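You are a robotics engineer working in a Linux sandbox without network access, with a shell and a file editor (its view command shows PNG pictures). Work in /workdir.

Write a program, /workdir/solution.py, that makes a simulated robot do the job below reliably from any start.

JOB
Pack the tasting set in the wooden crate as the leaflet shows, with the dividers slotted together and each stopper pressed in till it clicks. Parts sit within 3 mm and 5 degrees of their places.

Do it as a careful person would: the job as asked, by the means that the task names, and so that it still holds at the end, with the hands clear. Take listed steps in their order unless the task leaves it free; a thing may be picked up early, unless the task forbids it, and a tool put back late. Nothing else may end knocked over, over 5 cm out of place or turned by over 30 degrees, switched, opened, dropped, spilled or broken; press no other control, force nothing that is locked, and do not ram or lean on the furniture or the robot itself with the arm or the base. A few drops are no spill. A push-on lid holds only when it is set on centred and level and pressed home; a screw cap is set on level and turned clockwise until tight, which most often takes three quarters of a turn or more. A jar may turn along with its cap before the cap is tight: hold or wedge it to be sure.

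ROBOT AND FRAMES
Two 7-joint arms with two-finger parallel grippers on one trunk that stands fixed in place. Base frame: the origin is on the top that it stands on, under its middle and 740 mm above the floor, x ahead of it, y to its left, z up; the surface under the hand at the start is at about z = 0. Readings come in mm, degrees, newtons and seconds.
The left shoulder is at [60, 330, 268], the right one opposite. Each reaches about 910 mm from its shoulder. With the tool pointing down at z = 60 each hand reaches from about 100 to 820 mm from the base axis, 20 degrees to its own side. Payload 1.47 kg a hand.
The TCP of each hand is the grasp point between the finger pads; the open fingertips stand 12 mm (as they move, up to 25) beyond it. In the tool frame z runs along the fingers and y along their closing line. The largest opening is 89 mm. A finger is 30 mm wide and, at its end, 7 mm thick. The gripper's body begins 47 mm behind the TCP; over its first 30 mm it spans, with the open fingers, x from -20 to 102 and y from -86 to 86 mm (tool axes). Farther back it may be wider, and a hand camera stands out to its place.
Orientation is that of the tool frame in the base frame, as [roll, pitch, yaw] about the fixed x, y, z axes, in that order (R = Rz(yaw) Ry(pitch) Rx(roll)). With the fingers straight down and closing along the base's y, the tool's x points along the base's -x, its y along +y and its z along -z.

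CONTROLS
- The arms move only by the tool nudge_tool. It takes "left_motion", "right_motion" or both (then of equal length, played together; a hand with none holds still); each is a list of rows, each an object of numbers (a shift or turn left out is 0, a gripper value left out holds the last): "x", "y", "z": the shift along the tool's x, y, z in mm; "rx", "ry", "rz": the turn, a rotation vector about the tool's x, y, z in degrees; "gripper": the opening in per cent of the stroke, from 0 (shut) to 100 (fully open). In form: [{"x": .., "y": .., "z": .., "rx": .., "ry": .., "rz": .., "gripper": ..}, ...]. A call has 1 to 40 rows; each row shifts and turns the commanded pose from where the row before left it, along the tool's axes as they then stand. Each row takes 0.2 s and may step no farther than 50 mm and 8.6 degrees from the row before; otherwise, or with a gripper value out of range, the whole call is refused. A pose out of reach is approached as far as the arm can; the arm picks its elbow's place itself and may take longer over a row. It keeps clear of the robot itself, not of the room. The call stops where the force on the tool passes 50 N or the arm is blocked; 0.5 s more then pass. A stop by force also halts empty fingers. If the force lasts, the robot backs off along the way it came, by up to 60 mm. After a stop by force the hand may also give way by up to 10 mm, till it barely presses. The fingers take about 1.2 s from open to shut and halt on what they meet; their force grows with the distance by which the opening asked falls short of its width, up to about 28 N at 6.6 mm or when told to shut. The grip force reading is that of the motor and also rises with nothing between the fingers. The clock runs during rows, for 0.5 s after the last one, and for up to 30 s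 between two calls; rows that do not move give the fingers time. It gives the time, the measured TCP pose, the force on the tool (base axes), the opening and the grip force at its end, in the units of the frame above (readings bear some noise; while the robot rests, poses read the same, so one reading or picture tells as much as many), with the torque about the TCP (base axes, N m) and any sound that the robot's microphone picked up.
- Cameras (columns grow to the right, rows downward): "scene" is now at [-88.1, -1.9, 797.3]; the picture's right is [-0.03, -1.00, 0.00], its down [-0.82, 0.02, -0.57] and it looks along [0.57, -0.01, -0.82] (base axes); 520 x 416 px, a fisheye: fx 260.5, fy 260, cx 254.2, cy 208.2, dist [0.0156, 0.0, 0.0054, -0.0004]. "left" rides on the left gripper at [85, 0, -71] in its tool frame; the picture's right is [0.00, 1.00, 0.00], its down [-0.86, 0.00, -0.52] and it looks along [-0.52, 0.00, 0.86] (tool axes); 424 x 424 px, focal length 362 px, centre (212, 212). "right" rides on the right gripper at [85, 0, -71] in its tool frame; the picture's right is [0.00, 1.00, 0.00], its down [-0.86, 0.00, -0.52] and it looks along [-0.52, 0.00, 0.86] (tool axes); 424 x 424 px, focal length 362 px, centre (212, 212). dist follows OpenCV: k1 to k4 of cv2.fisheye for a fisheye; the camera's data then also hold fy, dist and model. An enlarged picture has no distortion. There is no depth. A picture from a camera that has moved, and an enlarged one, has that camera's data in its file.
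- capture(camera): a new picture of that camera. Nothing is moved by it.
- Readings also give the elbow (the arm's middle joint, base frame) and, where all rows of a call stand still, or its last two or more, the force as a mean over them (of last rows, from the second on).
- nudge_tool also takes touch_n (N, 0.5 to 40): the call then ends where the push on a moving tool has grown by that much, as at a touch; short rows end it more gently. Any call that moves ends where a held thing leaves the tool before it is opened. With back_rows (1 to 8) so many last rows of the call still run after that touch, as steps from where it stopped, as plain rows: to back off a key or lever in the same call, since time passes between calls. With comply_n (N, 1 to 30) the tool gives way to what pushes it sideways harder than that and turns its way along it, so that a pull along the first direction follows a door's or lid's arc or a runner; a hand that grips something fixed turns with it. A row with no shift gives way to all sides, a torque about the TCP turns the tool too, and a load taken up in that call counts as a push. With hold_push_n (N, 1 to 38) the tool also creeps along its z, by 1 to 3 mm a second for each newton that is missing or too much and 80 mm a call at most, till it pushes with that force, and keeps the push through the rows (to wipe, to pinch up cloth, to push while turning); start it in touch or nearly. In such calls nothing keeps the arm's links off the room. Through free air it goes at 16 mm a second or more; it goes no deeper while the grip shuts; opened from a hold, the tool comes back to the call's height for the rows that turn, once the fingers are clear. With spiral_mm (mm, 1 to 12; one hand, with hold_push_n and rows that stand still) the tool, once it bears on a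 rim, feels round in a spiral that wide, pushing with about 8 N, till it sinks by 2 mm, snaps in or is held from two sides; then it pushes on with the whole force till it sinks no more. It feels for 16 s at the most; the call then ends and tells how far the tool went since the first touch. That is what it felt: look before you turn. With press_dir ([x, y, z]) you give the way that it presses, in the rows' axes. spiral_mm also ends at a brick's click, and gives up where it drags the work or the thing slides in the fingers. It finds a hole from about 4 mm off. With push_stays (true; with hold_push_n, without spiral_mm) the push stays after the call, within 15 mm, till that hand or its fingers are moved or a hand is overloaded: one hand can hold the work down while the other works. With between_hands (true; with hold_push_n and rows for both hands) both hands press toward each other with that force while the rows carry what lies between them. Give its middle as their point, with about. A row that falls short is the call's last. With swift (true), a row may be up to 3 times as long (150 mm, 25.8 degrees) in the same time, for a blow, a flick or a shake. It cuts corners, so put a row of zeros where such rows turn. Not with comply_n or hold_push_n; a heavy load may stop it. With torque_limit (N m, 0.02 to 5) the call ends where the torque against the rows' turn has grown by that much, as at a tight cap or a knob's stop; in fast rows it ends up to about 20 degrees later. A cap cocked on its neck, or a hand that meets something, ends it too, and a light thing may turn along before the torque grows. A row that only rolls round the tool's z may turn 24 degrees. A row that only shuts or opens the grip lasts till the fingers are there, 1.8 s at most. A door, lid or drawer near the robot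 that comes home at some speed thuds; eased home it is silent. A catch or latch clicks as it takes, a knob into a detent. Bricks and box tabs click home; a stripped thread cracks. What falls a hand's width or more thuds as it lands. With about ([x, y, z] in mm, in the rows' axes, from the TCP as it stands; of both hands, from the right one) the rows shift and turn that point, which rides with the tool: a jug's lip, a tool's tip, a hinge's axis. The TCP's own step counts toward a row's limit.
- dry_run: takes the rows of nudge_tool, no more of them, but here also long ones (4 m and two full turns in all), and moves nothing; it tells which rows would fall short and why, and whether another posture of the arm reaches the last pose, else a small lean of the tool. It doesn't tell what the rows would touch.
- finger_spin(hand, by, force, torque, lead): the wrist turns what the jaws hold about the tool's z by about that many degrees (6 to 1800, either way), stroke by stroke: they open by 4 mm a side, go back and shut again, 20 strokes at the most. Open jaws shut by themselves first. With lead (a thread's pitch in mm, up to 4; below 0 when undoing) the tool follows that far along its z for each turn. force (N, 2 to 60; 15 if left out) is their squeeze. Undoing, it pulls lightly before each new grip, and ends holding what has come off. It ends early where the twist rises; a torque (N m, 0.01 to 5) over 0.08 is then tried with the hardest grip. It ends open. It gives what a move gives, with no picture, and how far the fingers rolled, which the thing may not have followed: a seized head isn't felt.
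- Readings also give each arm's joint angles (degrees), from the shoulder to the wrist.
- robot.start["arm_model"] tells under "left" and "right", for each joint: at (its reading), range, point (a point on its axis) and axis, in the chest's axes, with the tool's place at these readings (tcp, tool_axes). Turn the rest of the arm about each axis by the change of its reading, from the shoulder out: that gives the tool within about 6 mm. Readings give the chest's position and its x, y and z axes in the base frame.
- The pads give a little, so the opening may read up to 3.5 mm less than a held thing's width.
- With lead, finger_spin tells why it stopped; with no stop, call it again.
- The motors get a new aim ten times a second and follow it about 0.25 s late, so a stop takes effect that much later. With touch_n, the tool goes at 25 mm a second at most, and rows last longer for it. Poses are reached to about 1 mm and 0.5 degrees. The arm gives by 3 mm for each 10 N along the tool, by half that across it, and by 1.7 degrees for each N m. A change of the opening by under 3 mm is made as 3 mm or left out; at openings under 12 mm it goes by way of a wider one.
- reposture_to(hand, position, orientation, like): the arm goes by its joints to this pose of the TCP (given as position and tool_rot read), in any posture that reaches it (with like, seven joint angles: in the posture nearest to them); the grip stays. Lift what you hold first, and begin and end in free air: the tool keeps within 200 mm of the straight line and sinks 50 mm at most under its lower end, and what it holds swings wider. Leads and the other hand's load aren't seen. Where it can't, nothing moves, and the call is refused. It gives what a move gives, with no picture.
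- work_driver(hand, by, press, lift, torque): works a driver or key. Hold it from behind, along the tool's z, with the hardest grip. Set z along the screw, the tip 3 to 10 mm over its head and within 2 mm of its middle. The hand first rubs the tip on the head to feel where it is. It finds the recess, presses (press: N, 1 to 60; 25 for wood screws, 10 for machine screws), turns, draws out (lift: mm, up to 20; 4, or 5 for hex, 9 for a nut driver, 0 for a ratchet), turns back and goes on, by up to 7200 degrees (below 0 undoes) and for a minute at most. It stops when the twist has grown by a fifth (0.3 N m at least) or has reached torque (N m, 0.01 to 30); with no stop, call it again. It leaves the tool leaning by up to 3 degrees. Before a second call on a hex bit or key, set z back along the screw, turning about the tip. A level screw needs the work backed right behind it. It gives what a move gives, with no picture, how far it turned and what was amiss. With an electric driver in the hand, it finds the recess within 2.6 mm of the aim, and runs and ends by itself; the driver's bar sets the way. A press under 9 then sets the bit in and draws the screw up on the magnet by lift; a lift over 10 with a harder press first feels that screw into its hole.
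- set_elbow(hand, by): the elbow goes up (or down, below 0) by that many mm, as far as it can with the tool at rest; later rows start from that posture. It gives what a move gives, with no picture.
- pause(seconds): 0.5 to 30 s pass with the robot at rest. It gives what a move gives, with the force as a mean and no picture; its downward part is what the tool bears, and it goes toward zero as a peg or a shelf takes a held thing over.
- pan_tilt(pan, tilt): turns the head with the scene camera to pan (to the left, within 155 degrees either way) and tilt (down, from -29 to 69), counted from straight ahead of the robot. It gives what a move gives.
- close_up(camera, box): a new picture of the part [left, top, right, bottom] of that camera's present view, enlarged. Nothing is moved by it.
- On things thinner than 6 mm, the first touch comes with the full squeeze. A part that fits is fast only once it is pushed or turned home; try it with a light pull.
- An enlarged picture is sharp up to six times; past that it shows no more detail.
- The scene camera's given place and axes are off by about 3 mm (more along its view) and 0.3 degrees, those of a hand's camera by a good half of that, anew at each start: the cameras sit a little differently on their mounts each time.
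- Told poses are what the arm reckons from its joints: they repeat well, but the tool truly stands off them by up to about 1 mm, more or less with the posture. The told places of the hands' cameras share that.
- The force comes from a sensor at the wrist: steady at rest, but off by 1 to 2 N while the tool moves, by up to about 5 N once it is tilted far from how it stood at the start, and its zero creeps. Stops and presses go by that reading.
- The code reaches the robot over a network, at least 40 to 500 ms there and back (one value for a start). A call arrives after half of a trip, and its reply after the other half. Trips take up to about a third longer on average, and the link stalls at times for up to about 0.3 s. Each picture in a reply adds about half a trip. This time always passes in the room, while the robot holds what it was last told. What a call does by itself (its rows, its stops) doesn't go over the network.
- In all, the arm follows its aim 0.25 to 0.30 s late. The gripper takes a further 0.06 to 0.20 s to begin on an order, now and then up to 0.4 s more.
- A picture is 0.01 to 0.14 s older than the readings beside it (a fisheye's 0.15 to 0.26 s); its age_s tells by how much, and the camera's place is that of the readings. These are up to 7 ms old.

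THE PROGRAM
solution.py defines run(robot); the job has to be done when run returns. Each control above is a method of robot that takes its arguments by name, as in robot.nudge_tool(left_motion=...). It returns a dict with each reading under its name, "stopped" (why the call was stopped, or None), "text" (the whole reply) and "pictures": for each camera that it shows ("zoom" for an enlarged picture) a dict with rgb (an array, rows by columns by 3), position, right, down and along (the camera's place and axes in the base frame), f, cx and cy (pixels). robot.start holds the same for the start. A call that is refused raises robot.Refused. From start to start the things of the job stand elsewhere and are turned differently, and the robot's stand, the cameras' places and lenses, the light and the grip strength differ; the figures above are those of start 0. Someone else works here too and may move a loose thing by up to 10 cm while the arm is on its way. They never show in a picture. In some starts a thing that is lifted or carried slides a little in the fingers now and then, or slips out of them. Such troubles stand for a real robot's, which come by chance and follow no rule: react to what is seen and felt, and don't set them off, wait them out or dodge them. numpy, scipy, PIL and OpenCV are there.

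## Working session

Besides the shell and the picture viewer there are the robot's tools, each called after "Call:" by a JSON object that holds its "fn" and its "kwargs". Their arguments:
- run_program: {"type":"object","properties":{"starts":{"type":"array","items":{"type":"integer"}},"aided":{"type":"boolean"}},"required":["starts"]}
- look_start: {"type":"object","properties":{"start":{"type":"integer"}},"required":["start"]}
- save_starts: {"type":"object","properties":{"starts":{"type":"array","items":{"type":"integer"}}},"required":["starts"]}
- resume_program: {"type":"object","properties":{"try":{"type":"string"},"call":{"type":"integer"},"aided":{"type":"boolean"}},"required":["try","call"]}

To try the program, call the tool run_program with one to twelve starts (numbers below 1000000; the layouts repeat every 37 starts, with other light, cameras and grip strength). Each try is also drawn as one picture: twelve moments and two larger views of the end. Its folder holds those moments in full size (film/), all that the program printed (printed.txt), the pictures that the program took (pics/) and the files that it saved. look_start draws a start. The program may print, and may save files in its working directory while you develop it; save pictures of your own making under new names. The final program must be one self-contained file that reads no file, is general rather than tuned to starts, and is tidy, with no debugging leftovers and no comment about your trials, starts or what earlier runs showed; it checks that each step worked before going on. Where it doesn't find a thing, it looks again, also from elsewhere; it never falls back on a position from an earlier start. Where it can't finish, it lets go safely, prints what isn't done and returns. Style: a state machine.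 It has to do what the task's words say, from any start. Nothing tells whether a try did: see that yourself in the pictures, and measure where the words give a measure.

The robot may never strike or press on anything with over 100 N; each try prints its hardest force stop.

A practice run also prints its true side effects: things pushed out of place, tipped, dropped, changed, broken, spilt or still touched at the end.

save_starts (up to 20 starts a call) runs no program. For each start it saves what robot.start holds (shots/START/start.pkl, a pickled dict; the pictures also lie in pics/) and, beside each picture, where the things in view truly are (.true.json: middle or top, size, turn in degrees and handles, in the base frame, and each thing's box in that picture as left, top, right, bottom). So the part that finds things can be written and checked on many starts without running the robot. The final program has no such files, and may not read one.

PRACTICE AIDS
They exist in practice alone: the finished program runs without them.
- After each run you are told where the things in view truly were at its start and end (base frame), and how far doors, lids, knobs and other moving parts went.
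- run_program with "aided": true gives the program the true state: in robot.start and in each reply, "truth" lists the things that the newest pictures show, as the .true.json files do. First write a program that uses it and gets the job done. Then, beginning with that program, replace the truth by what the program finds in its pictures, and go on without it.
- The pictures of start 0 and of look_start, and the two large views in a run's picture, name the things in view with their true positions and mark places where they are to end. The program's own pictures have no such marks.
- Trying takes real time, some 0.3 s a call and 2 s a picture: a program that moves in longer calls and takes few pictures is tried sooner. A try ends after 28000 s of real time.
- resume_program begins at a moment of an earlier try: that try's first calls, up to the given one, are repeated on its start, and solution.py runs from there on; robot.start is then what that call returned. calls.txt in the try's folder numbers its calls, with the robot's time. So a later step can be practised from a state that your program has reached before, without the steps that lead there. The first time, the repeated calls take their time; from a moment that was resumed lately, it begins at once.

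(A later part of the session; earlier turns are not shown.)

```bash
cd /workdir && cat src/g_world.py src/h_plan.py
```

```text
# ---------------------------------------------------------------- the table as a whole

def place(shape, colour, column):
    """Where a solid is to end, in the crate's frame."""
    x, y = (column - 1.5) * PITCH, (COLOURS.index(colour) - 1) * PITCH
    return Solid(shape, colour, np.array([x, y, CRATE_FLOOR + shape.half]), Z)


def stopper_on(bottle, pressed=False):
    """A stopper in the bottle's mouth; it stands a little proud till it is pressed in."""
    return Solid(STOPPER, "brown", bottle.along(BOTTLE.half + STOPPER.half - CORK_LENGTH + (not pressed)), bottle.axis)


BOTTLE_PLACES = [place(BOTTLE, colour, 0) for colour in COLOURS]
GLASS_PLACES = [place(GLASS, colour, column) for colour in COLOURS for column in (1, 2, 3)]
TABLE = ((-60, -620), (690, 420))
WALL_X, RAIL_HEIGHT = 700.0, 21.0
AMPLE = 15.0        # more room than this makes no difference


def block_distance(pose, half, height, points):
    return box_distance(pose.into(points), np.append(half, height))


def rod_distance(a, b, radius, points):
    a, b = np.array(a, float), np.array(b, float)
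    part = ((points - a) @ (b - a) / dist(a, b) ** 2).clip(0, 1)
    return np.linalg.norm(points - a - part[..., None] * (b - a), axis=-1) - radius


def post_distance(x, y, radius, height, points):
    side, top = np.hypot(points[..., 0] - x, points[..., 1] - y) - radius, points[..., 2] - height
    return np.hypot(side.clip(0), top.clip(0)) + np.maximum(side, top).clip(None, 0)


def find_cloth(views):
    """Points that fill the yellow cloth: those that no view shows as anything else."""
    grid = np.stack(np.meshgrid(np.arange(0, 700, 6.0), np.arange(-760, -150, 6.0), np.arange(3, 64, 6.0)), -1).reshape(-1, 3)
    yellow = other = 0
    for view in views:
        cloth = cv2.morphologyEx(view.mask("yellow"), cv2.MORPH_CLOSE, np.ones((9, 9)))
        glass = sum(view.mask(name) for name in COLOURS)
        yellow = yellow + view.at(cloth * view.free, grid)
        other = other + view.at((1 - cloth - glass).clip(0) * view.free, grid)
    return grid[(yellow > 1.5) & (other < 0.5)]


class World:
    """What is known of the things on the table."""

    def __init__(self):
        self.mat = self.crate = self.stand = self.rack = self.leaflet = flat_pose(5000, 0, 0, 0)    # not seen yet
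        self.cloth = None
        self.racked, self.loose = [], []            # dividers and solids still to be packed
        self.seated = []                            # the filled ones of DIVIDER_SEATS
        self.packed = {}                            # place: the solid in it, in the crate's frame
        self.corked, self.pressed = set(), set()    # places of bottles

    def contents(self):
        solids = {place: solid.moved(self.crate) for place, solid in self.packed.items()}
        return [*solids.values()] + [stopper_on(solids[place]) for place in solids if place in self.corked]

    def unseen(self):
        """The shapes and colours of the solids that are neither packed nor known to lie about."""
        wanted = Counter([(place.shape, place.colour) for place in BOTTLE_PLACES + GLASS_PLACES if place not in self.packed]
                         + [(STOPPER, "brown")] * (len(BOTTLE_PLACES) - len(self.corked)))
        return wanted - Counter((solid.shape, solid.colour) for solid in self.loose)

    def free_seats(self):
        return [seat for seat in DIVIDER_SEATS if seat not in self.seated]

    def places_for(self, solid):
        """The free places for a solid, the nearest first; a stopper's are those of the open bottles."""
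        if solid.shape is STOPPER:
            return [place for place in reversed(BOTTLE_PLACES) if place in self.packed and place not in self.corked]
        free = [place for place in BOTTLE_PLACES + GLASS_PLACES
                if place not in self.packed and (place.shape, place.colour) == (solid.shape, solid.colour)]
        return sorted(free, key=lambda place: dist(self.crate.out(place.p), solid.p) > PITCH / 2)

    def ground(self, points, upright=True):
        """The height of what a thing would rest on at these places; only upright ones go into holes and cells."""
        flat = points * [1, 1, 0]

        def on(pose, half):
            return (np.abs(pose.into(flat)[..., :2]) < half).all(-1)
        in_hole = np.linalg.norm(flat[..., None, :2] - stand_holes(self.stand)[:, :2], axis=-1).min(-1) < 13
        return np.select([in_hole & upright, on(self.stand, STAND_HALF), on(self.crate, CRATE_INSIDE), on(self.mat, MAT_HALF)],
                         [MAT_TOP + STAND_HEIGHT - CORK_LENGTH + 1, MAT_TOP + STAND_HEIGHT, FLOOR if upright else RIM - 1, MAT_TOP], 0.0)

    def wood_distance(self, points):
        return np.minimum(block_distance(self.crate, CRATE_HALF, CRATE_HEIGHT, points),
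                          block_distance(self.stand, STAND_HALF, STAND_HEIGHT, points))

    def room(self, centres, radii, without=None, enough=AMPLE):
        """How far balls are from everything but the table, the mat, the crate and the stand."""
        x, y, z = np.moveaxis(self.leaflet.into(centres), -1, 0)
        leaflet = np.maximum.reduce([np.abs(x) - LEAFLET_HALF_WIDTH - 3, z * LEAFLET_UP[1] - y * LEAFLET_UP[2] - 3,
                                     y - 190, z - LEAFLET_LENGTH * LEAFLET_UP[2] - 5])
        room = np.minimum.reduce(
            [leaflet, WALL_X - centres[..., 0], block_distance(self.rack, (45, 100), RAIL_HEIGHT, centres),
             post_distance(0, 0, 53, 57, centres), box_distance(centres - [0, 0, 108], np.array([85, 31, 14])),
             rod_distance((-20, 0, 60), (-130, 0, 750), 33, centres)]
            + [post_distance(*shoulder(hand)[:2], *size, centres) for hand in SIDE for size in ((68, 18), (64, 330))]) - radii
        radii = np.broadcast_to(radii, room.shape)
        low = centres[..., 2] - radii < 130 + enough
        points, sizes, nearest = centres[low], radii[low], room[low]
        for thing in self.racked + self.loose + self.contents():
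            if without is None or dist(thing.p[:2], without.p[:2]) > 8:
                near = np.linalg.norm(points - thing.p, axis=-1) - sizes < enough + (125 if isinstance(thing, Divider) else 55)
                if near.any():
                    nearest[near] = np.minimum(nearest[near], thing.distance(points[near]) - sizes[near])
        if self.cloth is not None:
            near = box_distance(points - (self.cloth.mins + self.cloth.maxes) / 2, (self.cloth.maxes - self.cloth.mins) / 2) - sizes < enough
            nearest[near] = np.minimum(nearest[near], self.cloth.query(points[near])[0] - sizes[near])
        room[low] = nearest
        return room.clip(None, enough)

    def clearance(self, centres, radii, without=None):
        """The least room of each set of balls. Flat, firm things are known well, so less room is needed there."""
        firm = np.minimum.reduce([centres[..., 2], block_distance(self.mat, MAT_HALF, MAT_TOP, centres), self.wood_distance(centres)])
        return np.minimum(4 * (firm - radii - 1.2), self.room(centres, radii, without)).min(-1)

    def spots(self, without, count, shun=None):
        """Free, level places on which a thing can be set down, away from the one to shun."""
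        grid = np.stack(np.meshgrid(np.arange(140, 620, 15.0), np.arange(-520, 420, 15.0), [0.0]), -1).reshape(-1, 3)
        grid[:, 2] = self.ground(grid)
        level = np.ptp(self.ground(grid[:, None] + 36 * heading(np.arange(8) * math.pi / 4)), axis=1) < 1
        room = np.minimum(self.room(grid + 15 * Z, 0.0, without, 100.0), self.wood_distance(grid))
        merit = np.where(level & (room > 45), room - 0.1 * np.linalg.norm(grid - [330, -200, 0], axis=1), -np.inf)
        if shun is not None:
            merit[np.linalg.norm(grid - shun.p, axis=1) < 200] = -np.inf
        spots = []
        while len(spots) < count and merit.max() > -np.inf:
            spots.append(grid[merit.argmax()])
            merit[np.linalg.norm(grid - spots[-1], axis=1) < 100] = -np.inf
        return spots

    def skyline(self):
        """A height that no loose thing reaches, wherever someone may have put it."""
        return max([RIM] + [MAT_TOP + 2 * solid.shape.half for solid in self.loose]) + 8


# ---------------------------------------------------------------- planning

BACK_OFF = 70.0         # a thing is looked at, and left, from this far
LEAN_COST = 12.0        # for each square radian
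FLIP_COST = 14.0        # for a posture with the wrist flipped
SLACK = 10.0            # a plan is looked for only if it may save this much
READY = {hand: np.radians([25, -25, 0, 120, 0, 85, 0]) for hand in SIDE}

# Where the pads may hold a solid: the height over its foot, the place on the pad (across, and back from the tip), a cost.
GRIPS = {GLASS: [(55, 0, 7, 0), (44, 0, 10, 0.5), (30, 0, 10, 1)],
         BOTTLE: [(84, 0, 8, 0), (44, 0, 11, 1.5), (30, 0, 11, 1.5), (16, 0, 11, 3)],
         STOPPER: [(18.5, x, 4, abs(x) / 3) for x in (0, 4, -4, 8, -8)] + [(16.5, x, 2.5, 7) for x in (12, -12)]}


@dataclass
class Grasp:
    thing: object       # as it lies in the tool frame
    width: float
    cost: float = 0.0
    lever: float = 0.0  # from the thing's middle to the pads

    @property
    def opening(self):
        """The gap with which the fingers come and go."""
        return 22.0 if isinstance(self.thing, Divider) else 2 * self.thing.shape.radius + 8

    def tool_poses(self, target, reference):
        """Places and turns of the tool with which the held thing is where the target is."""
        if isinstance(self.thing, Divider):
            own = self.thing.pose.R
        else:
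            side = unit(Y - self.thing.axis[1] * self.thing.axis)
            own = np.column_stack([np.cross(side, self.thing.axis), side, self.thing.axis])
        R = target.frames(reference) @ own.T
        return target.p - R @ self.thing.p, R


def solid_grasps(shape):
    """The ways to hold a solid across its axis, at every angle to the fingers, that its shape allows."""
    grasps, heights = [], np.linspace(-shape.half, shape.half, 96)
    for height, across, depth, cost in GRIPS[shape]:
        height -= shape.half
        tip = tip_reach(2 * shape.radius_at(height))
        for angle in np.radians(np.arange(-135, 136, 15)):
            axis = np.array([math.sin(angle), 0, -math.cos(angle)])
            solid = Solid(shape, "", np.array([across, 0, tip - depth]) - height * axis, axis)
            x, _, z = solid.along(heights).T
            width = 2 * shape.radius_at(heights[(np.abs(x) < 15) & (z < tip) & (z > tip - 43)]).max()
            hand = hand_balls(width)
            if (solid.distance(hand[:, :3]) - 1.3 * hand[:, 3]).min() > -0.6 and width < 2 * shape.radius_at(height) + 4:
                grasps.append(Grasp(solid, width, cost + 0.12 * abs(height * axis[0]), abs(height)))
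    return grasps


def divider_grasp(length):
    """At its middle, with the fingertips 21 mm below its top."""
    return Grasp(Divider(length, Pose((tip_reach(DIVIDER_THICKNESS) + DIVIDER_HEIGHT - 21) * Z, FINGERS_DOWN)), DIVIDER_THICKNESS)


@dataclass
class Station:
    """A tool pose at which a thing is taken or left, with the way out of it."""
    target: object
    pose: Pose
    way: np.ndarray
    q: np.ndarray       # the arm's posture, backed off
    cost: float

    @property
    def above(self):
        return self.pose.shifted(BACK_OFF * self.way)


@dataclass
class Plan:
    hand: str
    grasp: Grasp
    pick: Station
    put: Station

    @property
    def cost(self):
        return self.grasp.cost + self.pick.cost + self.put.cost


def carried(balls_, p, R):
    """Where the balls of the tool frame are, for a batch of tool poses."""
    return balls_[:, :3] @ R.swapaxes(-1, -2) + p[..., None, :], balls_[:, 3]


class Planner:
    def __init__(self, world, arms):
        self.world, self.arms = world, arms
        self.grasps = {shape: solid_grasps(shape) for shape in GRIPS}
        self.failed = {hand: [] for hand in SIDE}       # tool poses at which something went wrong

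    def arm_room(self, hand, q):
        """The room of an arm in these postures; the robot gives the other arm's shoulder a wide berth."""
        arm, gripper = arm_balls(hand, q), carried(hand_balls(STROKE)[::3], *forward(hand, q)[:2])
        x, y, _ = shoulder(hand)
        apart = [(post_distance(x, -y, 120, 620, centres) - radii).min(-1) for centres, radii in (arm, gripper)]
        return np.minimum.reduce([self.world.clearance(*arm), *apart])

    def arm_cost(self, hand, q, short):
        """What postures cost; endless where they fall short, lie at a limit or touch something."""
        margin = np.degrees(joint_margin(q))
        room = self.arm_room(hand, q)
        stretch = (rad(25) - q[..., 3]).clip(0) + (rad(15) - np.abs(q[..., 5])).clip(0)
        cost = 0.3 * (20 - margin).clip(0) + 0.3 * (AMPLE - room) + 20 * stretch + 0.7 * np.abs(q - self.arms.joints(hand)).max(-1)
        return np.where((short < 1) & (margin > 5) & (room > 0), cost, np.inf)

    def station(self, hand, targets, grasp, without, least=1.5, slanted=False, flipped=None):
        """The best station for any of the targets, with at least that much room.

        Its way is upright, or may be slanted with the tool. Unless told otherwise, the wrist stays as it is.
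        """
        poses = [grasp.tool_poses(target, self.world.crate.R[:, 1]) for target in targets]
        p, R = (np.concatenate(part) for part in zip(*poses))
        index = np.repeat(np.arange(len(targets)), len(poses[0][0]))
        opened = hand_balls(grasp.opening)
        keep = R[:, 2, 2] < 0.04
        p, R, index = p[keep], R[keep], index[keep]
        room = self.world.clearance(*carried(np.vstack([opened, finger_balls(grasp.width)]), p, R), without)
        if not (room > least).any():
            return None
        p, R, index, room = (part[room > least] for part in (p, R, index, room))
        q, short = posture(hand, p, R, is_flipped(self.arms.joints(hand)) if flipped is None else flipped)
        lean = np.arccos(-R[:, 2, 2].clip(-1, 1))
        cost = self.arm_cost(hand, q, short) + LEAN_COST * lean ** 2
        cost += 3 * (np.linalg.norm(R - self.arms.tool(hand).R, axis=(1, 2)) > 0.2)
        for pose in self.failed[hand]:
            cost += 20 * (np.linalg.norm(p - pose.p, axis=1) < 25) * (np.linalg.norm(R - pose.R, axis=(1, 2)) < 0.5)
        order = np.argsort(cost + 1.2 * (8 - room).clip(0))[:min(10, np.isfinite(cost).sum())]
        options = [(i, Z, 0.0) for i in order] + [(i, -R[i, :, 2], 2.0) for i in order if slanted and 0.2 < lean[i] < 1.1]
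        if not options:
            return None
        order, way, extra = (np.array(part) for part in zip(*options))
        p, R, room = p[order], R[order], room[order]
        load = balls(grasp.thing.skin()[::3])
        for back in (8, 18, 32, 50, BACK_OFF):
            own = grasp.thing.distance(opened[:, :3] + back * way[:, None] @ R) - opened[:, 3]
            room = np.minimum.reduce([room, self.world.clearance(*carried(opened, p + back * way, R), without), 4 * own.min(1) - 3])
            if back > 30:
                room = np.minimum(room, 4 + self.world.room(*carried(load, p + back * way, R), without).min(1))
        q, short = follow(hand, q[order], p + BACK_OFF * way, R, 2)
        cost = np.where((room > least) & (short < 1), cost[order] + extra + 1.2 * (8 - room).clip(0), np.inf)
        i = cost.argmin()
        return Station(targets[index[order[i]]], Pose(p[i], R[i]), way[i], q[i], cost[i]) if cost[i] < 70 else None

    def press_station(self, hand, top):
        """A station at which the shut fingertips are at this point."""
        spot = Solid(STOPPER, "", top - STOPPER.half * Z, Z)
        tips = Solid(STOPPER, "", (tip_reach(0) + STOPPER.half) * Z, -Z)
        grasp = Grasp(tips, 0.0)
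        return self.station(hand, [spot], grasp, spot, -20.0) or self.station(hand, [spot], grasp, spot, -20.0, flipped=False)

    def plan(self, hand, flipped, thing, goals, limit):
        """The best way, below a cost limit, to bring a thing to one of the goals, which all have the same tilt."""
        if isinstance(thing, Divider):
            options = [(0.0, divider_grasp(thing.length))]
        else:
            options = [(grasp.cost + LEAN_COST * sum((math.acos(-grasp.thing.axis[2]) - end.tilt) ** 2 for end in (thing, goals[0])),
                        replace(grasp, thing=replace(grasp.thing, colour=thing.colour)))
                       for grasp in self.grasps[thing.shape] if grasp.lever * math.sin(thing.tilt) < 33]
        best = None
        for bound, grasp in sorted(options, key=lambda option: option[0]):
            if bound + SLACK > limit:
                break
            pick = self.station(hand, [thing], grasp, thing, slanted=True, flipped=flipped)
            put = pick and grasp.cost + pick.cost < limit and self.station(hand, goals, grasp, thing, flipped=flipped)
            if put and Plan(hand, grasp, pick, put).cost < limit:
                best = Plan(hand, grasp, pick, put)
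                limit = best.cost
        return best

    def best_plan(self, hands, thing, stages):
        """The best plan for any of the stages: sets of goals, each with the cost of what is then left to do."""
        ways = [(8.0 * i, hand, False) for i, hand in enumerate(hands)]
        ways += [(extra + FLIP_COST, hand, True) for extra, hand, _ in ways if dist(thing.p[:2], shoulder(hand)[:2]) < 300]
        best, least = None, 100.0
        for later, goals in stages:
            for extra, hand, flipped in ways:
                plan = self.plan(hand, flipped, thing, goals, least - later - extra)
                if plan:
                    best, least = plan, plan.cost + later + extra
        return best

    def resting_goals(self, solid, shun=None):
        """Stages on the table: standing, and lying or a little above that."""
        spots = self.world.spots(solid, 5, shun) if isinstance(solid, Solid) else []
        if not spots:
            return []
        height, rise = solid.shape.stances[1]
        axes = math.cos(rise) * heading(np.radians(np.arange(90, 271, 45))) + math.sin(rise) * Z
        return ([(20, [replace(solid, p=spot + (solid.shape.half + 1) * Z, axis=Z) for spot in spots])]
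                + [(42 + drop, [replace(solid, p=spot + (height + drop) * Z, axis=axis) for spot in spots[:3] for axis in axes])
                   for drop in ((1, 6, 11) if solid.shape is STOPPER else (1,))])

    def refuge(self, hand, grasp, pick):
        """A station at which to get rid of a held thing: on a free spot, or else where it was taken."""
        for _, goals in self.resting_goals(grasp.thing.moved(pick.pose)):
            station = self.station(hand, goals, grasp, None, 0.0)
            if station:
                return station
        return pick

    def viewpoint(self, hand, point, tried, taken):
        """A tool pose from which the hand's camera sees a point closely, from a side that is still missing."""
        yaws = np.radians(np.arange(0, 360, 20))
        R = np.concatenate([tool_down(yaws, rad(dip) - CAMERA_DIP) for dip in (50, 66)])
        sight = R @ [-math.cos(CAMERA_DIP), 0, math.sin(CAMERA_DIP)]
        p = point - 290 * sight - R @ CAMERA_AT
        q, short = posture(hand, p, R)
        line_of_sight = point - np.arange(50, 200, 12)[:, None] * sight[:, None]
        hidden = np.minimum(self.world.room(line_of_sight, 0.0), self.world.wood_distance(line_of_sight)).min(1)
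        cost = self.arm_cost(hand, q, short) + np.repeat([0, 2], len(yaws)) + (12 - hidden).clip(0)
        cost[self.world.clearance(*carried(hand_balls(STROKE), p, R)) < 12] = np.inf
        for pose in tried:
            apart = np.abs(wrap(np.tile(yaws, 2) - pose.yaw - math.pi))
            cost += np.where(apart < rad(30), np.inf, 12 * (rad(110) - apart).clip(0) * any(pose is other for other in taken))
        i = cost.argmin()
        return Pose(p[i], R[i]) if cost[i] < np.inf else None

    def route(self, hand, goal, q_goal, load, floor):
        """Poses that lead to the goal: up, across as low as there is room above the floor, and down."""
        start, q_start = self.arms.tool(hand), self.arms.joints(hand)
        if is_flipped(q_start) != is_flipped(q_goal):
            return None
        for knots in ([q_start, q_goal], [q_start, READY[hand], q_goal])[:1 if is_flipped(q_goal) else 2]:
            q = np.vstack([q_start] + [np.linspace(a, b, 2 + int(np.abs(a - b).max() / rad(4)))[1:] for a, b in zip(knots, knots[1:])])
            p, R = forward(hand, q)[:2]
            part = np.linspace(0, 1, len(q))[:, None]
            p += (1 - part) * (start.p - p[0]) + part * (goal.p - p[-1])
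            R[0], R[-1], p[:, 2] = start.R, goal.R, np.linspace(start.p[2], goal.p[2], len(q))
            centres, radii = carried(load, p, R)
            ends = self.world.clearance(centres[[0, -1]], radii).min()
            lowest = (p[:, 2] - (centres[..., 2] - radii).min(1)).max() + floor
            for level in lowest + np.array([0, 20, 45, 75, 110, 150, 200, 260]):
                across = np.column_stack([p[:, :2], p[:, 2].clip(level)])
                legs = [np.linspace(start.p, across[0], 5)[:-1], across, np.linspace(across[-1], goal.p, 5)[1:]]
                path, at = np.vstack(legs), np.r_[[0] * 4, 0:len(q), [-1] * 4]
                room = self.world.clearance(*carried(load, path, R[at]))
                if room.min() > min(ends, 8) - 2 and room[4:-4].min() > (min(ends, 12) - 2 if level < p[[0, -1], 2].max() else 12):
                    postures, short = follow(hand, q[at], path, R[at], 3)
                    if short.max() < 3 and self.arm_room(hand, postures).min() > 0:
                        return [start, *map(Pose, across, R), goal]
        return None
```

```bash
cd /workdir && cat src/i_arm.py devtail.py sm.py cases.py collect.py
```

```text
# ---------------------------------------------------------------- arms and cameras

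class Trouble(Exception):
    """A step didn't go as planned."""


GIVE = 1.2      # N for each mm that the tool is sent into something firm


def as_step(change):
    return dict(zip(("x", "y", "z", "rx", "ry", "rz"), map(float, [*change.p, *np.degrees(rotvec(change.R))])))


def snapped(start, pose):
    """The arm goes by whole steps of 1 mm and half a degree: the nearest to a pose that they lead to."""
    def whole(change, step):
        return np.where(np.abs(change) > 0.65 * step, np.round(change / step) * step, 0.0)
    return Pose(start.p + whole(pose.p - start.p, 1.0), turn(whole(rotvec(pose.R @ start.R.T), rad(0.5))) @ start.R)


def steps_along(start, poses, mm, degrees=8.0):
    """Rows that lead through the poses, with a rest at each sharp corner."""
    rows, direction = [], None
    for pose in poses:
        shift = pose.p - start.p
        if dist(shift) > 5:
            if direction is not None and unit(shift) @ direction < 0.7:
                rows += [{}, {}]
            direction = unit(shift)
        count = math.ceil(max(dist(shift) / mm, start.angle_to(pose) / rad(degrees)) - 1e-6)
        way = [start.towards(pose, part) for part in np.linspace(0, 1, count + 1)]
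        rows += [as_step(a.inverse() @ b) for a, b in zip(way, way[1:])]
        start = pose
    return rows


class Arms:
    def __init__(self, robot):
        self.robot, self.readings = robot, robot.start

    def tool(self, hand):
        return Pose(np.array(self.readings[f"{hand}_position"], float),
                    Rotation.from_euler("xyz", self.readings[f"{hand}_tool_rot"], degrees=True).as_matrix())

    def joints(self, hand):
        return np.radians(self.readings[f"{hand}_joint angles"])

    def gap(self, hand):
        return self.readings[f"{hand}_finger_gap"]

    def force(self, hand):
        return np.array(self.readings[f"{hand}_wrist_force"], float)

    def play(self, hand, rows, touch=None):
        """Run rows; tells whether a touch ended them."""
        for first in range(0, len(rows), 40):
            self.readings = self.robot.nudge_tool(**{f"{hand}_motion": rows[first:first + 40]}, **({"touch_n": touch} if touch else {}))
            stop = self.readings["stopped"]
            if stop and touch and "as much as was asked" in stop:
                return True
            if stop:
                raise Trouble(stop)
        return False

    def hindrance(self, hand, poses):
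        """What would keep the arm from going through the poses, if anything."""
        picks = np.unique(np.r_[0, 1, np.linspace(0, len(poses) - 1, 36).astype(int), len(poses) - 2].clip(0, len(poses) - 1))
        rows = steps_along(self.tool(hand), [poses[i] for i in picks], 4000, 170)
        rows = [row for row in rows if row]
        text = self.robot.dry_run(**{f"{hand}_motion": rows})["text"] if rows else ""
        return "" if "every row is in reach" in text else text

    def move(self, hand, poses, mm=45.0, touch=None, gap=None):
        start = self.tool(hand)
        rows = steps_along(start, [*poses[:-1], snapped(start, poses[-1])], mm) + [{}]
        if gap is not None:
            rows[0] = dict(rows[0], gripper=100 * gap / STROKE)
        return self.play(hand, rows, touch)

    def reach(self, hand, pose, touch=None):
        """Make up what the tool is short of a pose, and come to rest."""
        for _ in range(2):
            tool = self.tool(hand)
            if not steps_along(tool, [snapped(tool, pose)], 25.0):
                return False
            if self.move(hand, [pose], 25.0, touch):
                return True
        if dist(self.tool(hand).p, pose.p) > 3:
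            raise Trouble("the arm falls short")
        return False

    def shift(self, hand, shifts):
        """Shift the tool's aim, which lies beyond the tool while that bears on something."""
        R = self.tool(hand).R
        self.play(hand, [as_step(Pose(shift @ R, np.eye(3))) for shift in shifts] + [{}])

    def grip(self, hand, gap):
        self.play(hand, [{"gripper": 100 * gap / STROKE}, {}, {}])

    def rest(self):
        self.readings = self.robot.pause(seconds=0.5)

    def raise_elbow(self, hand, q):
        """Bring the elbow back up, if it has sagged from where it is in that posture."""
        sag = forward(hand, q)[2][3, 2] - self.readings[f"{hand}_elbow"][2]
        if sag > 15:
            self.readings = self.robot.set_elbow(hand=hand, by=float(sag))

    def reposture(self, hand, q):
        """Go to a posture by the joints; tells whether the robot found a way."""
        p, R = forward(hand, q)[:2]
        try:
            self.readings = self.robot.reposture_to(hand=hand, position=p.tolist(), like=np.degrees(q).tolist(),
                                                    orientation=Rotation.from_matrix(R).as_euler("xyz", degrees=True).tolist())
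        except self.robot.Refused:
            return False
        return is_flipped(self.joints(hand)) == is_flipped(q)


@dataclass
class Shot:
    """A picture, and how the arms stood."""
    camera: str
    picture: dict
    joints: dict
    tools: dict
    gaps: dict


class Eyes:
    def __init__(self, robot, arms):
        self.robot, self.arms = robot, arms
        self.plain = dict(robot.start["pictures"])       # each camera's last picture that was not enlarged
        self.casts = {camera: np.zeros(2) for camera in self.plain}
        self.mounts = {hand: arms.tool(hand).inverse() @ View(self.plain[hand]).pose for hand in SIDE}
        self.head = None
        self.correction = None                           # of the scene camera's pose, as the head now stands

    def turn_head(self, pan, tilt):
        if self.head != (pan, tilt):
            self.head, self.correction = (pan, tilt), None
            self.arms.readings = self.robot.pan_tilt(pan=pan, tilt=tilt)
            self.arms.rest()
            self.shoot("scene")

    def shoot(self, camera, at=None, half=0.0):
        """Take a picture; with a point, an enlarged one that reaches about that far around it."""
        if at is None:
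            picture = self.plain[camera] = self.robot.capture(camera=camera)["pictures"][camera]
        else:
            plain = View(self.plain[camera])
            if camera in SIDE:
                plain.pose = self.arms.tool(camera) @ self.mounts[camera]
            size = np.array(plain.free.shape[::-1], float)
            reach = min(half * plain.f / dist(at, plain.pose.p), size.min() / 2)
            centre = plain.project(at).clip(reach, size - reach)
            picture = self.robot.close_up(camera=camera, box=[*map(float, centre - reach), *map(float, centre + reach)])["pictures"]["zoom"]
        return Shot(camera, picture, *({hand: read(hand) for hand in SIDE} for read in (self.arms.joints, self.arms.tool, self.arms.gap)))

    def develop(self, shot):
        view = View(shot.picture, self.casts[shot.camera])
        if shot.camera in SIDE:
            view.pose = shot.tools[shot.camera] @ self.mounts[shot.camera]
        elif self.correction:
            view.pose = self.correction @ view.pose
        hide_robot(view, shot.joints, shot.tools, shot.gaps, shot.camera)
        return view

    def look(self, camera, at=None, half=0.0):
        return self.develop(self.shoot(camera, at, half))

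    def calibrate(self, shots):
        """Learn a camera's colour cast and, for a hand with open fingers, its true place; gives the views."""
        camera = shots[0].camera
        self.casts[camera] = np.median([colour_cast(shot.picture["rgb"]) for shot in shots], axis=0)
        if camera in SIDE:
            views = [View(shot.picture, self.casts[camera]) for shot in shots]
            for view in views:
                view.pose = self.mounts[camera]
            self.mounts[camera] = self.mounts[camera].shifted(calibrate_mount(views)[0])
        return [self.develop(shot) for shot in shots]
import pickle, time, traceback
np.set_printoptions(precision=1,suppress=True,linewidth=200)
class Rec:
    def __init__(s,robot):
        s.r=robot; s.start=robot.start; s.Refused=robot.Refused; s.calls=[]; s.truth=None; s.clock=0; s.f=open('log.txt','w'); s.wall=0
        s.first=s.strip(robot.start,True)
    def strip(s,r,keep=False):
        r=dict(r)
        if r.get('pictures') and not keep: r['pictures']={k:{a:b for a,b in v.items() if a!='rgb'} for k,v in r['pictures'].items()}
        return r
    def log(s,*a): print('%d/%.0f'%(len(s.calls),s.clock),*a,file=s.f,flush=True)
    def __getattr__(s,name):
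        def call(**kw):
            try: r=getattr(s.r,name)(**kw)
            except s.Refused as e:
                s.calls.append((name,kw,str(e))); s.log('REFUSED',name,e); raise
            s.calls.append((name,kw,s.strip(r))); s.clock=r.get('clock',s.clock)
            if r.get('truth'): s.truth=r['truth']
            if name=='dry_run' and 'every row is in reach' not in r['text']: s.log('  DRY',r['text'][:300].replace('\n',' '))
            if name=='reposture_to': s.log('  REPOSTURE',kw['hand'])
            if 'heard' in r.get('text',''): s.log('  ',[l for l in r['text'].split('\n') if 'heard' in l])
            return r
        return call
LAST=[0]
def instrument(rec,job):
    G=globals()
    def near(x):
        name=str(x).replace('glass','shot glass')
        p=x.p+(22.5*Z if isinstance(x,Divider) else 0)
        c=[t for t in rec.truth or [] if t['name']==name]
        if not c: return ''
        t=min(c,key=lambda t:dist(t['centre'],p)); return 'err %s tilt %s'%(p-t['centre'],t.get('tilt'))
    def d(x): return '%s %s'%(x,x.p)+(' yaw %.1f'%np.degrees(x.pose.yaw) if isinstance(x,Divider) else ' ax %s'%np.round(x.axis,2).tolist())
    def hook(owner,name,after):
        f=owner[name] if isinstance(owner,dict) else getattr(owner,name); f=getattr(f,'orig',f)
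        def g(*a,**k):
            r=f(*a,**k); after(r,*a,**k); return r
        g.__name__=name; g.orig=f
        if isinstance(owner,dict): owner[name]=g
        else: setattr(owner,name,g)
    def state(name):
        f=getattr(job,name)
        def g():
            rec.log('STATE',name,'cpu %.0f'%time.process_time())
            if OPT.get('stop')==name: return None
            if name=='recover' and job.troubles>OPT.get('most',4): return None
            try: return f()
            except Trouble as e: rec.log('TROUBLE',name,e); raise
        g.__name__=name; setattr(job,name,g)
    for n in 'begin survey take_stock find_rack choose take carry seat_divider seat_solid seat_stopper set_down centre tamp_divider press_stopper review recover'.split():
        if hasattr(job,n): state(n)
    import sys
    caller=lambda: sys._getframe(3).f_code.co_name
    hook(G,'fit_crate',lambda r,*a,**k: (r[1]<0.4 or caller()!='sight_crate' or any(dist(t['centre'][:2],r[0].p[:2])>1.3 for t in rec.truth or [] if 'crate' in t['name'])) and rec.log('  crate',caller(),r[0].p[:2],'%.1f q%.2f'%(np.degrees(r[0].yaw),r[1]),[np.array(t['centre'][:2]) for t in rec.truth or [] if 'crate' in t['name']]))
    hook(G,'find_mat',lambda r,*a,**k: rec.log('  mat',r[0].p[:2],'q%.2f'%r[1]))
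    hook(G,'fit_divider',lambda r,*a,**k: caller() in ('find_again','sight_grasp') and rec.log('  div',d(r[0]),'q%.2f'%r[1],near(r[0])))
    hook(G,'find_dividers',lambda r,*a,**k: rec.log('  rack',[d(x) for x in r]))
    hook(G,'fit_solid',lambda r,v,x,*a,**k: not LAST.__setitem__(0,r[1]) and caller() not in ('settle','sight_packed') and caller()!='sight_grasp' and sys._getframe(3).f_code.co_name!='take_stock' and rec.log('  fit',caller(),d(r[0]),'moved',r[0].p-x.p,'%.0fdeg q%.2f'%(np.degrees(math.acos(min(1,r[0].axis@x.axis))),r[1]),near(r[0])))
    hook(job,'identify',lambda r,v,sure,*a: rec.log('  identify',len(v),'views; unseen',[(s.name,c) for s,c in job.world.unseen()],*['\n      %s q%.2f %s'%(d(x),x.fit,near(x)) for x in job.world.loose if x not in sure]))
    def plan(p,hands,thing,stages):
        rec.log('  plan',d(thing),p and '%s b%.0f w%.0f c%.0f/%.0f/%.0f lean %.0f/%.0f way %s to %s'%(p.hand,0 if isinstance(thing,Divider) else np.degrees(math.atan2(p.grasp.thing.axis[0],-p.grasp.thing.axis[2])),p.grasp.width,p.grasp.cost,p.pick.cost,p.put.cost,*[np.degrees(np.arccos(-x.pose.R[2,2].clip(-1,1))) for x in (p.pick,p.put)],p.pick.way,d(p.put.target)))
    hook(job.planner,'best_plan',plan)
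    hook(job.planner,'route',lambda r,h,g,*a: r is None and rec.log('  NO ROUTE',job.arms.tool(h).p,g.p))
    def trav(r,pose,q=None,*a,**k):
        h=job.hand; q=posture(h,pose.p,pose.R)[0] if q is None else q; e=np.degrees(job.arms.joints(h)-q)
        if not r: rec.log('  NO WAY',pose.p)
        elif dist(forward(h,q)[2][3],job.arms.readings[h+'_elbow'])>70 or abs(e[6])>60: rec.log('  drift',h,e.round(),np.degrees(q).round())
    hook(job,'try_travel',trav)
    hook(job,'lower',lambda r,*a,**k: rec.log('  lower %.1f'%r,'xy',(job.arms.tool(job.hand).p-a[0].pose.p)[:2],'F',job.arms.readings[job.hand+'_wrist_force']))
    hook(job.arms,'shift',lambda r,h,s: s and caller() in ('seat','press_stopper') and rec.log('  shift',s[0],job.arms.tool(h).p,'F',job.arms.force(h)))
    hook(job,'sink_to',lambda r,*a: caller()=='seat' and rec.log('  sink %.1f'%r))
    def inhand(r,v):
        if job.grasp:
            x=job.grasp.thing.moved(job.arms.tool(job.hand)); ch=dist(job.grasp.thing.p,job.plan.grasp.thing.p)
            c=[t for t in rec.truth or [] if t['name']==str(x).replace('glass','shot glass')]; p=x.p+(22.5*Z if isinstance(x,Divider) else 0)
            e=min([dist(t['centre'],p) for t in c]+[99])
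            if ch>2.5 or 2.5<e<25: rec.log('  HELD',d(x),'changed %.1f'%ch,near(x),'gap',job.arms.gap(job.hand))
    hook(job,'sight_grasp',inhand)
    hook(job.arms,'grip',lambda r,h,g: g==0 and rec.log('  gap',job.arms.gap(h)))
    hook(job,'sight_packed',lambda r,v,p: rec.log('  offset',p,(job.world.packed[p].p-p.p)[:2],'q%.2f'%LAST[0],near(job.world.packed[p].moved(job.world.crate))))
def run(robot):
    rec=Rec(robot); job=Job(rec); instrument(rec,job)
    try: job.run()
    except Exception: traceback.print_exc(); rec.log(traceback.format_exc())
    finally:
        if not OPT.get('replay'): pickle.dump((rec.first,rec.calls),open('calls.pkl','wb'))
        print('calls',len(rec.calls),'clock',rec.clock,'cpu %.0f'%time.process_time())
"sm.py run: summary of each start: troubles, final offsets"
import sys,glob,pickle,re,numpy as np
for d in sorted(glob.glob('/workdir/runs/%s*'%sys.argv[1]),key=lambda d:int(d.split('start')[1])):
    L=open(d+'/log.txt').read().split('\n'); print('==',d[14:],L[-2][:40], {k:sum(('STATE '+k+' ') in l for l in L) for k in('survey','take','carry','centre','set_down','press_stopper')})
    last=None
    for l in L:
        m=re.search(r'lower ([-\d.]+)',l)
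        if re.search('TROUBLE|REFUSED|HELD|Traceback|Error|NO WAY|heard: (?!snap)|plan .* None$',l) or (m and float(m.group(1))>12.5):
            t=re.sub(r' +',' ',l).replace(' ax [0.0, 0.0, 1.0]','')[:int(sys.argv[2]) if len(sys.argv)>2 else 130]
            if t.split(' ',1)[1]!=last: print('  ',t)
            last=t.split(' ',1)[1]
import sys,glob,pickle; sys.path.insert(0,'/workdir')
exec(open('/workdir/dev.py').read())
def mkview(d):
    v=View(dict(rgb=d['rgb'],position=d['p'],right=d['R'][:,0],down=d['R'][:,1],along=d['R'][:,2],f=d['f'],cx=d['centre'][0],cy=d['centre'][1]),d['cast']); v.free=d['free'].astype(np.float32); v.fisheye=d['fisheye']; return v
def mksolid(s): return s and Solid({'glass':GLASS,'bottle':BOTTLE,'stopper':STOPPER}[s[0]],s[1],s[2],s[3])
def cases(pat='*'):
    for f in sorted(glob.glob('/workdir/tmp/cases_%s.pkl'%pat)):
        for c in pickle.load(open(f,'rb')): yield c
def true_xy(c,s,r=9):
    T=[t for t in c['truth'] or [] if (('bottle' in t['name']) if s.shape is STOPPER else t['name']==str(s).replace('glass','shot glass'))]
    T=[t for t in T if dist(t['centre'][:2],s.p[:2])<r]
    return np.array(T[0]['centre'][:2]) if T else None
def overlay(view,solid,im,col,s):
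    pts,n,l=outline_edges(view.pose.p,solid.shape,solid.p[None],solid.axis[None])
    for q,w in zip(view.project(pts[0]),l[0]):
        if w>0.2: cv2.circle(im,tuple(np.int32(q*s*4)),5,col,-1,cv2.LINE_AA,2)
"collect.py run... : replays a try with its own solution.py and saves the cases of fits to tmp/cases_RUN.pkl"
import sys,os,glob,pickle; sys.path.insert(0,'/workdir')
from PIL import Image
src=open('/workdir/replay.py').read(); fake_src=src[src.index('class Stop'):src.index('def replay')]
def go(run):
    d=glob.glob('/workdir/runs/%s'%run)[0]
    G={'__name__':'__main__','glob':glob,'os':os,'Image':Image}
    exec(open(d+'/solution.py').read(),G); G['OPT']['replay']=1; exec(fake_src,G)
    os.makedirs('/workdir/tmp/rp_'+run,exist_ok=True); os.chdir('/workdir/tmp/rp_'+run)
    fake=G['Fake'](run); rec=G['Rec'](fake); job=G['Job'](rec); G['instrument'](rec,job); cases=[]
    V=lambda v:dict(rgb=v.rgb,cast=v.cast,p=v.pose.p,R=v.pose.R,f=v.f,centre=v.centre,fisheye=v.fisheye,free=(v.free>0.5))
    S=lambda s:(s.shape.name,s.colour,s.p,s.axis)
    f=G['fit_solid']
    def g(views,solid,*a,**k):
        fr=sys._getframe(1); c=fr.f_code.co_name; c2=fr.f_back.f_code.co_name
        if c in('sight_packed','press_stopper','sight_grasp') or c2=='find_again':
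            if not(c=='sight_grasp' and cases and cases[-1]['i']==fake.i):
                w=job.world
                cases.append(dict(run=run,i=fake.i,by=c,views=[V(v) for v in views],solid=S(solid),truth=rec.truth,contents=[S(s) for s in w.contents()],
                    loose=[S(s) for s in w.loose],held=job.grasp and S(job.grasp.thing.moved(job.arms.tool(job.hand))),crate=(w.crate.p,w.crate.R),tool=(job.arms.tool(job.hand).p,job.arms.tool(job.hand).R)))
        return f.orig(views,solid,*a,**k)
    G['fit_solid']=g
    try: job.run()
    except G['Stop'] as e: print('stopped',e)
    print(run,fake.i,len(fake.calls),len(cases)); pickle.dump(cases,open('/workdir/tmp/cases_%s.pkl'%run,'wb'))
for r in sys.argv[1:]: go(r)
```

```bash
cd /workdir && cat cl.py lg.sh; grep -n "TROUBLE" runs/024_start5*/log.txt | head -5; grep -n "orange bottle" runs/024_start4*/log.txt | cut -c1-200 | head -20
```

```text
import pickle,glob,sys,numpy as np
first,calls=pickle.load(open(glob.glob('/workdir/runs/%s*'%sys.argv[1])[0]+'/calls.pkl','rb'))
for i in range(int(sys.argv[2]),int(sys.argv[3])):
    n,k,r=calls[i]
    if isinstance(r,str): print(i,n,'REFUSED',r); continue
    h='left' if 'left_motion' in k else 'right' if 'right_motion' in k else k.get('hand',globals().get('h','right'))
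    if n in('nudge_tool','pause','set_elbow'): print(i,n[:5],len(k.get(h+'_motion',[])),k.get('touch_n',''),r[h+'_position'],r[h+'_tool_rot'],'F',r[h+'_wrist_force'],'T',r[h+'_wrist_torque'],r[h+'_finger_gap'],(r['stopped'] or '')[:70],[l for l in r['text'].split('\n') if 'heard' in l] or '')
    else: print(i,n,k.get('camera',''))
#!/bin/bash
# lg.sh run [from] : short log
for f in /workdir/runs/$1*/log.txt; do echo "== $f"; grep -v "^      .*\(glass\|bottle\)" $f | grep -v "STATE \(choose\|take \|carry\|seat_\)" | sed 's/ ax \[0.0, 0.0, 1.0\]//g; s/ way \[0. 0. 1.\]//; s/ cpu .*//; s/  */ /g' | cut -c1-${W:-190} | tail -n +${2:-1} | head -${3:-400}; done
188:575/919 TROUBLE carry the crate can't be seen
200:626/1006 TROUBLE carry the orange bottle doesn't stand in its cell
208:649/1046 TROUBLE take the fingers met something on their way to the green glass
370:1192/1823 TROUBLE review the orange glass doesn't stand in its cell
20:      orange bottle [ 151.9 -446.2   21.4] ax [-0.89, -0.45, -0.01] q0.58 err [ 0.9  0.8 -0.6] tilt 90 
111:397/667   plan orange bottle [ 151.9 -446.2   21.4] ax [-0.89, -0.45, -0.01] right b-45 w44 c2/16/12 lean 46/45 way [0. 0. 1.] to orange bottle [ 575.  -310.    48.5] ax [0.0, 0.0, 1.0]
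116:407/694   plan orange bottle [ 151.9 -446.2   21.4] ax [-0.89, -0.45, -0.01] right b60 w44 c2/11/16 lean 31/60 way [0. 0. 1.] to orange bottle [ 185.  -460.    48.5] ax [0.0, 0.0, 1.0]
121:407/694   plan orange bottle [ 151.9 -446.2   21.4] ax [-0.89, -0.45, -0.01] right b-90 w44 c2/5/4 lean 1/0 way [0. 0. 1.] to orange bottle [ 185. -460.   23.] ax [-0.0, -1.0, 0.0]
126:407/694   plan orange bottle [ 151.9 -446.2   21.4] ax [-0.89, -0.45, -0.01] right b90 w44 c2/6/4 lean 1/0 way [0. 0. 1.] to orange bottle [ 185. -460.   23.] ax [0.0, 1.0, 0.0]
131:407/694   plan orange bottle [ 151.9 -446.2   21.4] ax [-0.89, -0.45, -0.01] right b-90 w44 c7/5/4 lean 1/0 way [0. 0. 1.] to orange bottle [ 185. -460.   23.] ax [-0.71, -0.71, 0.0]
136:407/694   plan orange bottle [ 151.9 -446.2   21.4] ax [-0.89, -0.45, -0.01] right b90 w44 c7/5/4 lean 1/0 way [0. 0. 1.] to orange bottle [ 185. -460.   23.] ax [0.0, 1.0, 0.0]
141:407/694   plan orange bottle [ 151.9 -446.2   21.4] ax [-0.89, -0.45, -0.01] right b120 w44 c2/8/7 lean 29/30 way [0. 0. 1.] to orange bottle [ 185. -460.   23.] ax [0.0, 1.0, 0.0]
```

```bash
cd /workdir && sed -n 111,146p runs/024_start4*/log.txt | cut -c1-330; python3 cl.py 024_start4 395 410; python3 cl.py 024_start5 640 650
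```

```text
397/667   plan orange bottle [ 151.9 -446.2   21.4] ax [-0.89, -0.45, -0.01] right b-45 w44 c2/16/12 lean 46/45 way [0. 0. 1.] to orange bottle [ 575.  -310.    48.5] ax [0.0, 0.0, 1.0]
397/667 STATE take cpu 33
402/688   REPOSTURE right
407/694   DRY right hand would fall short: row 1, 2 (row 1: the arm would meet the robot's body; short by 22.0 mm and 0.0 degrees; no clear posture reaches the last pose from here; it does with the tool turned by [9.0, 5.0, 11.0] degrees about the base axes)
407/694 STATE choose cpu 33
407/694   plan orange bottle [ 151.9 -446.2   21.4] ax [-0.89, -0.45, -0.01] right b60 w44 c2/11/16 lean 31/60 way [0. 0. 1.] to orange bottle [ 185.  -460.    48.5] ax [0.0, 0.0, 1.0]
407/694 STATE take cpu 38
407/694   NO ROUTE [ 147.5 -448.6  100.4] [ 149.5 -447.4  101.9]
407/694   NO WAY [ 149.5 -447.4  101.9]
407/694 STATE choose cpu 38
407/694   plan orange bottle [ 151.9 -446.2   21.4] ax [-0.89, -0.45, -0.01] right b-90 w44 c2/5/4 lean 1/0 way [0. 0. 1.] to orange bottle [ 185. -460.   23.] ax [-0.0, -1.0, 0.0]
407/694 STATE take cpu 45
407/694   NO ROUTE [ 147.5 -448.6  100.4] [ 154.9 -444.7  103.6]
407/694   NO WAY [ 154.9 -444.7  103.6]
407/694 STATE choose cpu 45
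407/694   plan orange bottle [ 151.9 -446.2   21.4] ax [-0.89, -0.45, -0.01] right b90 w44 c2/6/4 lean 1/0 way [0. 0. 1.] to orange bottle [ 185. -460.   23.] ax [0.0, 1.0, 0.0]
407/694 STATE take cpu 53
407/694   NO ROUTE [ 147.5 -448.6  100.4] [ 154.9 -444.7  103.6]
407/694   NO WAY [ 154.9 -444.7  103.6]
407/694 STATE choose cpu 53
407/694   plan orange bottle [ 151.9 -446.2   21.4] ax [-0.89, -0.45, -0.01] right b-90 w44 c7/5/4 lean 1/0 way [0. 0. 1.] to orange bottle [ 185. -460.   23.] ax [-0.71, -0.71, 0.0]
407/694 STATE take cpu 60
407/694   NO ROUTE [ 147.5 -448.6  100.4] [ 179.9 -432.1  103.9]
407/694   NO WAY [ 179.9 -432.1  103.9]
407/694 STATE choose cpu 60
407/694   plan orange bottle [ 151.9 -446.2   21.4] ax [-0.89, -0.45, -0.01] right b90 w44 c7/5/4 lean 1/0 way [0. 0. 1.] to orange bottle [ 185. -460.   23.] ax [0.0, 1.0, 0.0]
407/694 STATE take cpu 67
407/694   NO ROUTE [ 147.5 -448.6  100.4] [ 179.9 -432.1  103.9]
407/694   NO WAY [ 179.9 -432.1  103.9]
407/694 STATE choose cpu 67
407/694   plan orange bottle [ 151.9 -446.2   21.4] ax [-0.89, -0.45, -0.01] right b120 w44 c2/8/7 lean 29/30 way [0. 0. 1.] to orange bottle [ 185. -460.   23.] ax [0.0, 1.0, 0.0]
407/694 STATE take cpu 74
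407/694   NO ROUTE [ 147.5 -448.6  100.4] [ 160.3 -442.   102. ]
407/694   NO WAY [ 160.3 -442.   102. ]
407/694 STATE choose cpu 74
407/694   plan stopper [ 216.  -103.3   22.6] ax [-0.04, -0.12, 0.99] right b-15 w24 c3/6/6 lean 8/15 way [0. 0. 1.] to stopper [422.1  66.2 120. ] ax [0.0, 0.0, 1.0]
395 capture right
396 close_up scene
397 dry_run 
398 nudge 39  [240.9, -572.8, 289.3] [-179.6, -45.4, 26.3] F [0.7, 0.2, -0.7] T [0.01, 0.02, 0.01] 53.2  
399 nudge 2  [237.9, -571.6, 290.1] [-179.9, -45.8, 26.6] F [0.7, 0.1, -1.3] T [0.05, -0.03, 0.03] 53.2  
400 pause 0  [237.9, -571.6, 290.1] [-179.9, -45.8, 26.6] F [0.8, -0.3, -1.4] T [0.09, -0.02, 0.06] 53.2  
401 reposture_to 
402 dry_run 
403 nudge 15  [147.5, -448.4, 100.3] [-179.9, -45.6, 26.6] F [0.5, 0.0, -0.8] T [0.04, 0.0, 0.03] 53.2  
404 set_e 0  [147.4, -448.6, 100.4] [-179.9, -45.5, 26.6] F [0.8, 0.0, -1.1] T [0.05, -0.01, 0.04] 53.2  
405 pause 0  [147.5, -448.6, 100.4] [-179.9, -45.5, 26.6] F [0.8, 0.3, -1.0] T [0.02, 0.0, 0.01] 53.2  
406 dry_run 
407 dry_run 
408 nudge 15  [237.8, -572.4, 289.8] [179.9, -45.8, 26.9] F [0.1, -0.2, -1.3] T [0.08, -0.09, 0.02] 32.0  
409 nudge 2  [237.9, -571.2, 289.9] [179.9, -45.8, 26.9] F [0.4, -0.4, -1.2] T [0.09, -0.05, 0.05] 32.0  
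640 pause 0  [520.5, -319.9, 105.7] [179.9, -30.1, 45.2] F [0.0, 2.0, 0.1] T [-0.27, 0.01, -0.11] 30.4  
641 dry_run 
642 nudge 17  [356.2, -41.0, 150.8] [-179.7, 0.1, 90.2] F [0.8, 0.1, 0.1] T [-0.02, 0.12, -0.01] 52.4  
643 pause 0  [356.2, -41.1, 150.6] [-179.7, 0.0, 90.2] F [0.6, 0.1, 0.1] T [-0.03, 0.1, -0.01] 52.4  
644 dry_run 
645 capture right
646 nudge 2  [357.2, -41.2, 150.3] [-179.7, 0.0, 90.2] F [0.6, 0.0, 0.0] T [-0.01, 0.1, 0.0] 52.4  
647 nudge 8 5.0 [358.6, -39.4, 91.3] [179.9, -0.2, 90.2] F [-0.1, 0.1, 1.5] T [0.03, 0.03, 0.03] 52.4 stopped in row 8 (right hand): the force on the tool changed by as muc 
648 nudge 2  [358.2, -39.9, 96.6] [180.0, -0.2, 90.2] F [0.6, 0.3, 0.1] T [-0.05, 0.11, -0.01] 52.4  
649 pause 0  [358.2, -39.9, 96.6] [180.0, -0.1, 90.2] F [0.5, 0.3, 0.0] T [-0.05, 0.08, -0.01] 52.4  
```

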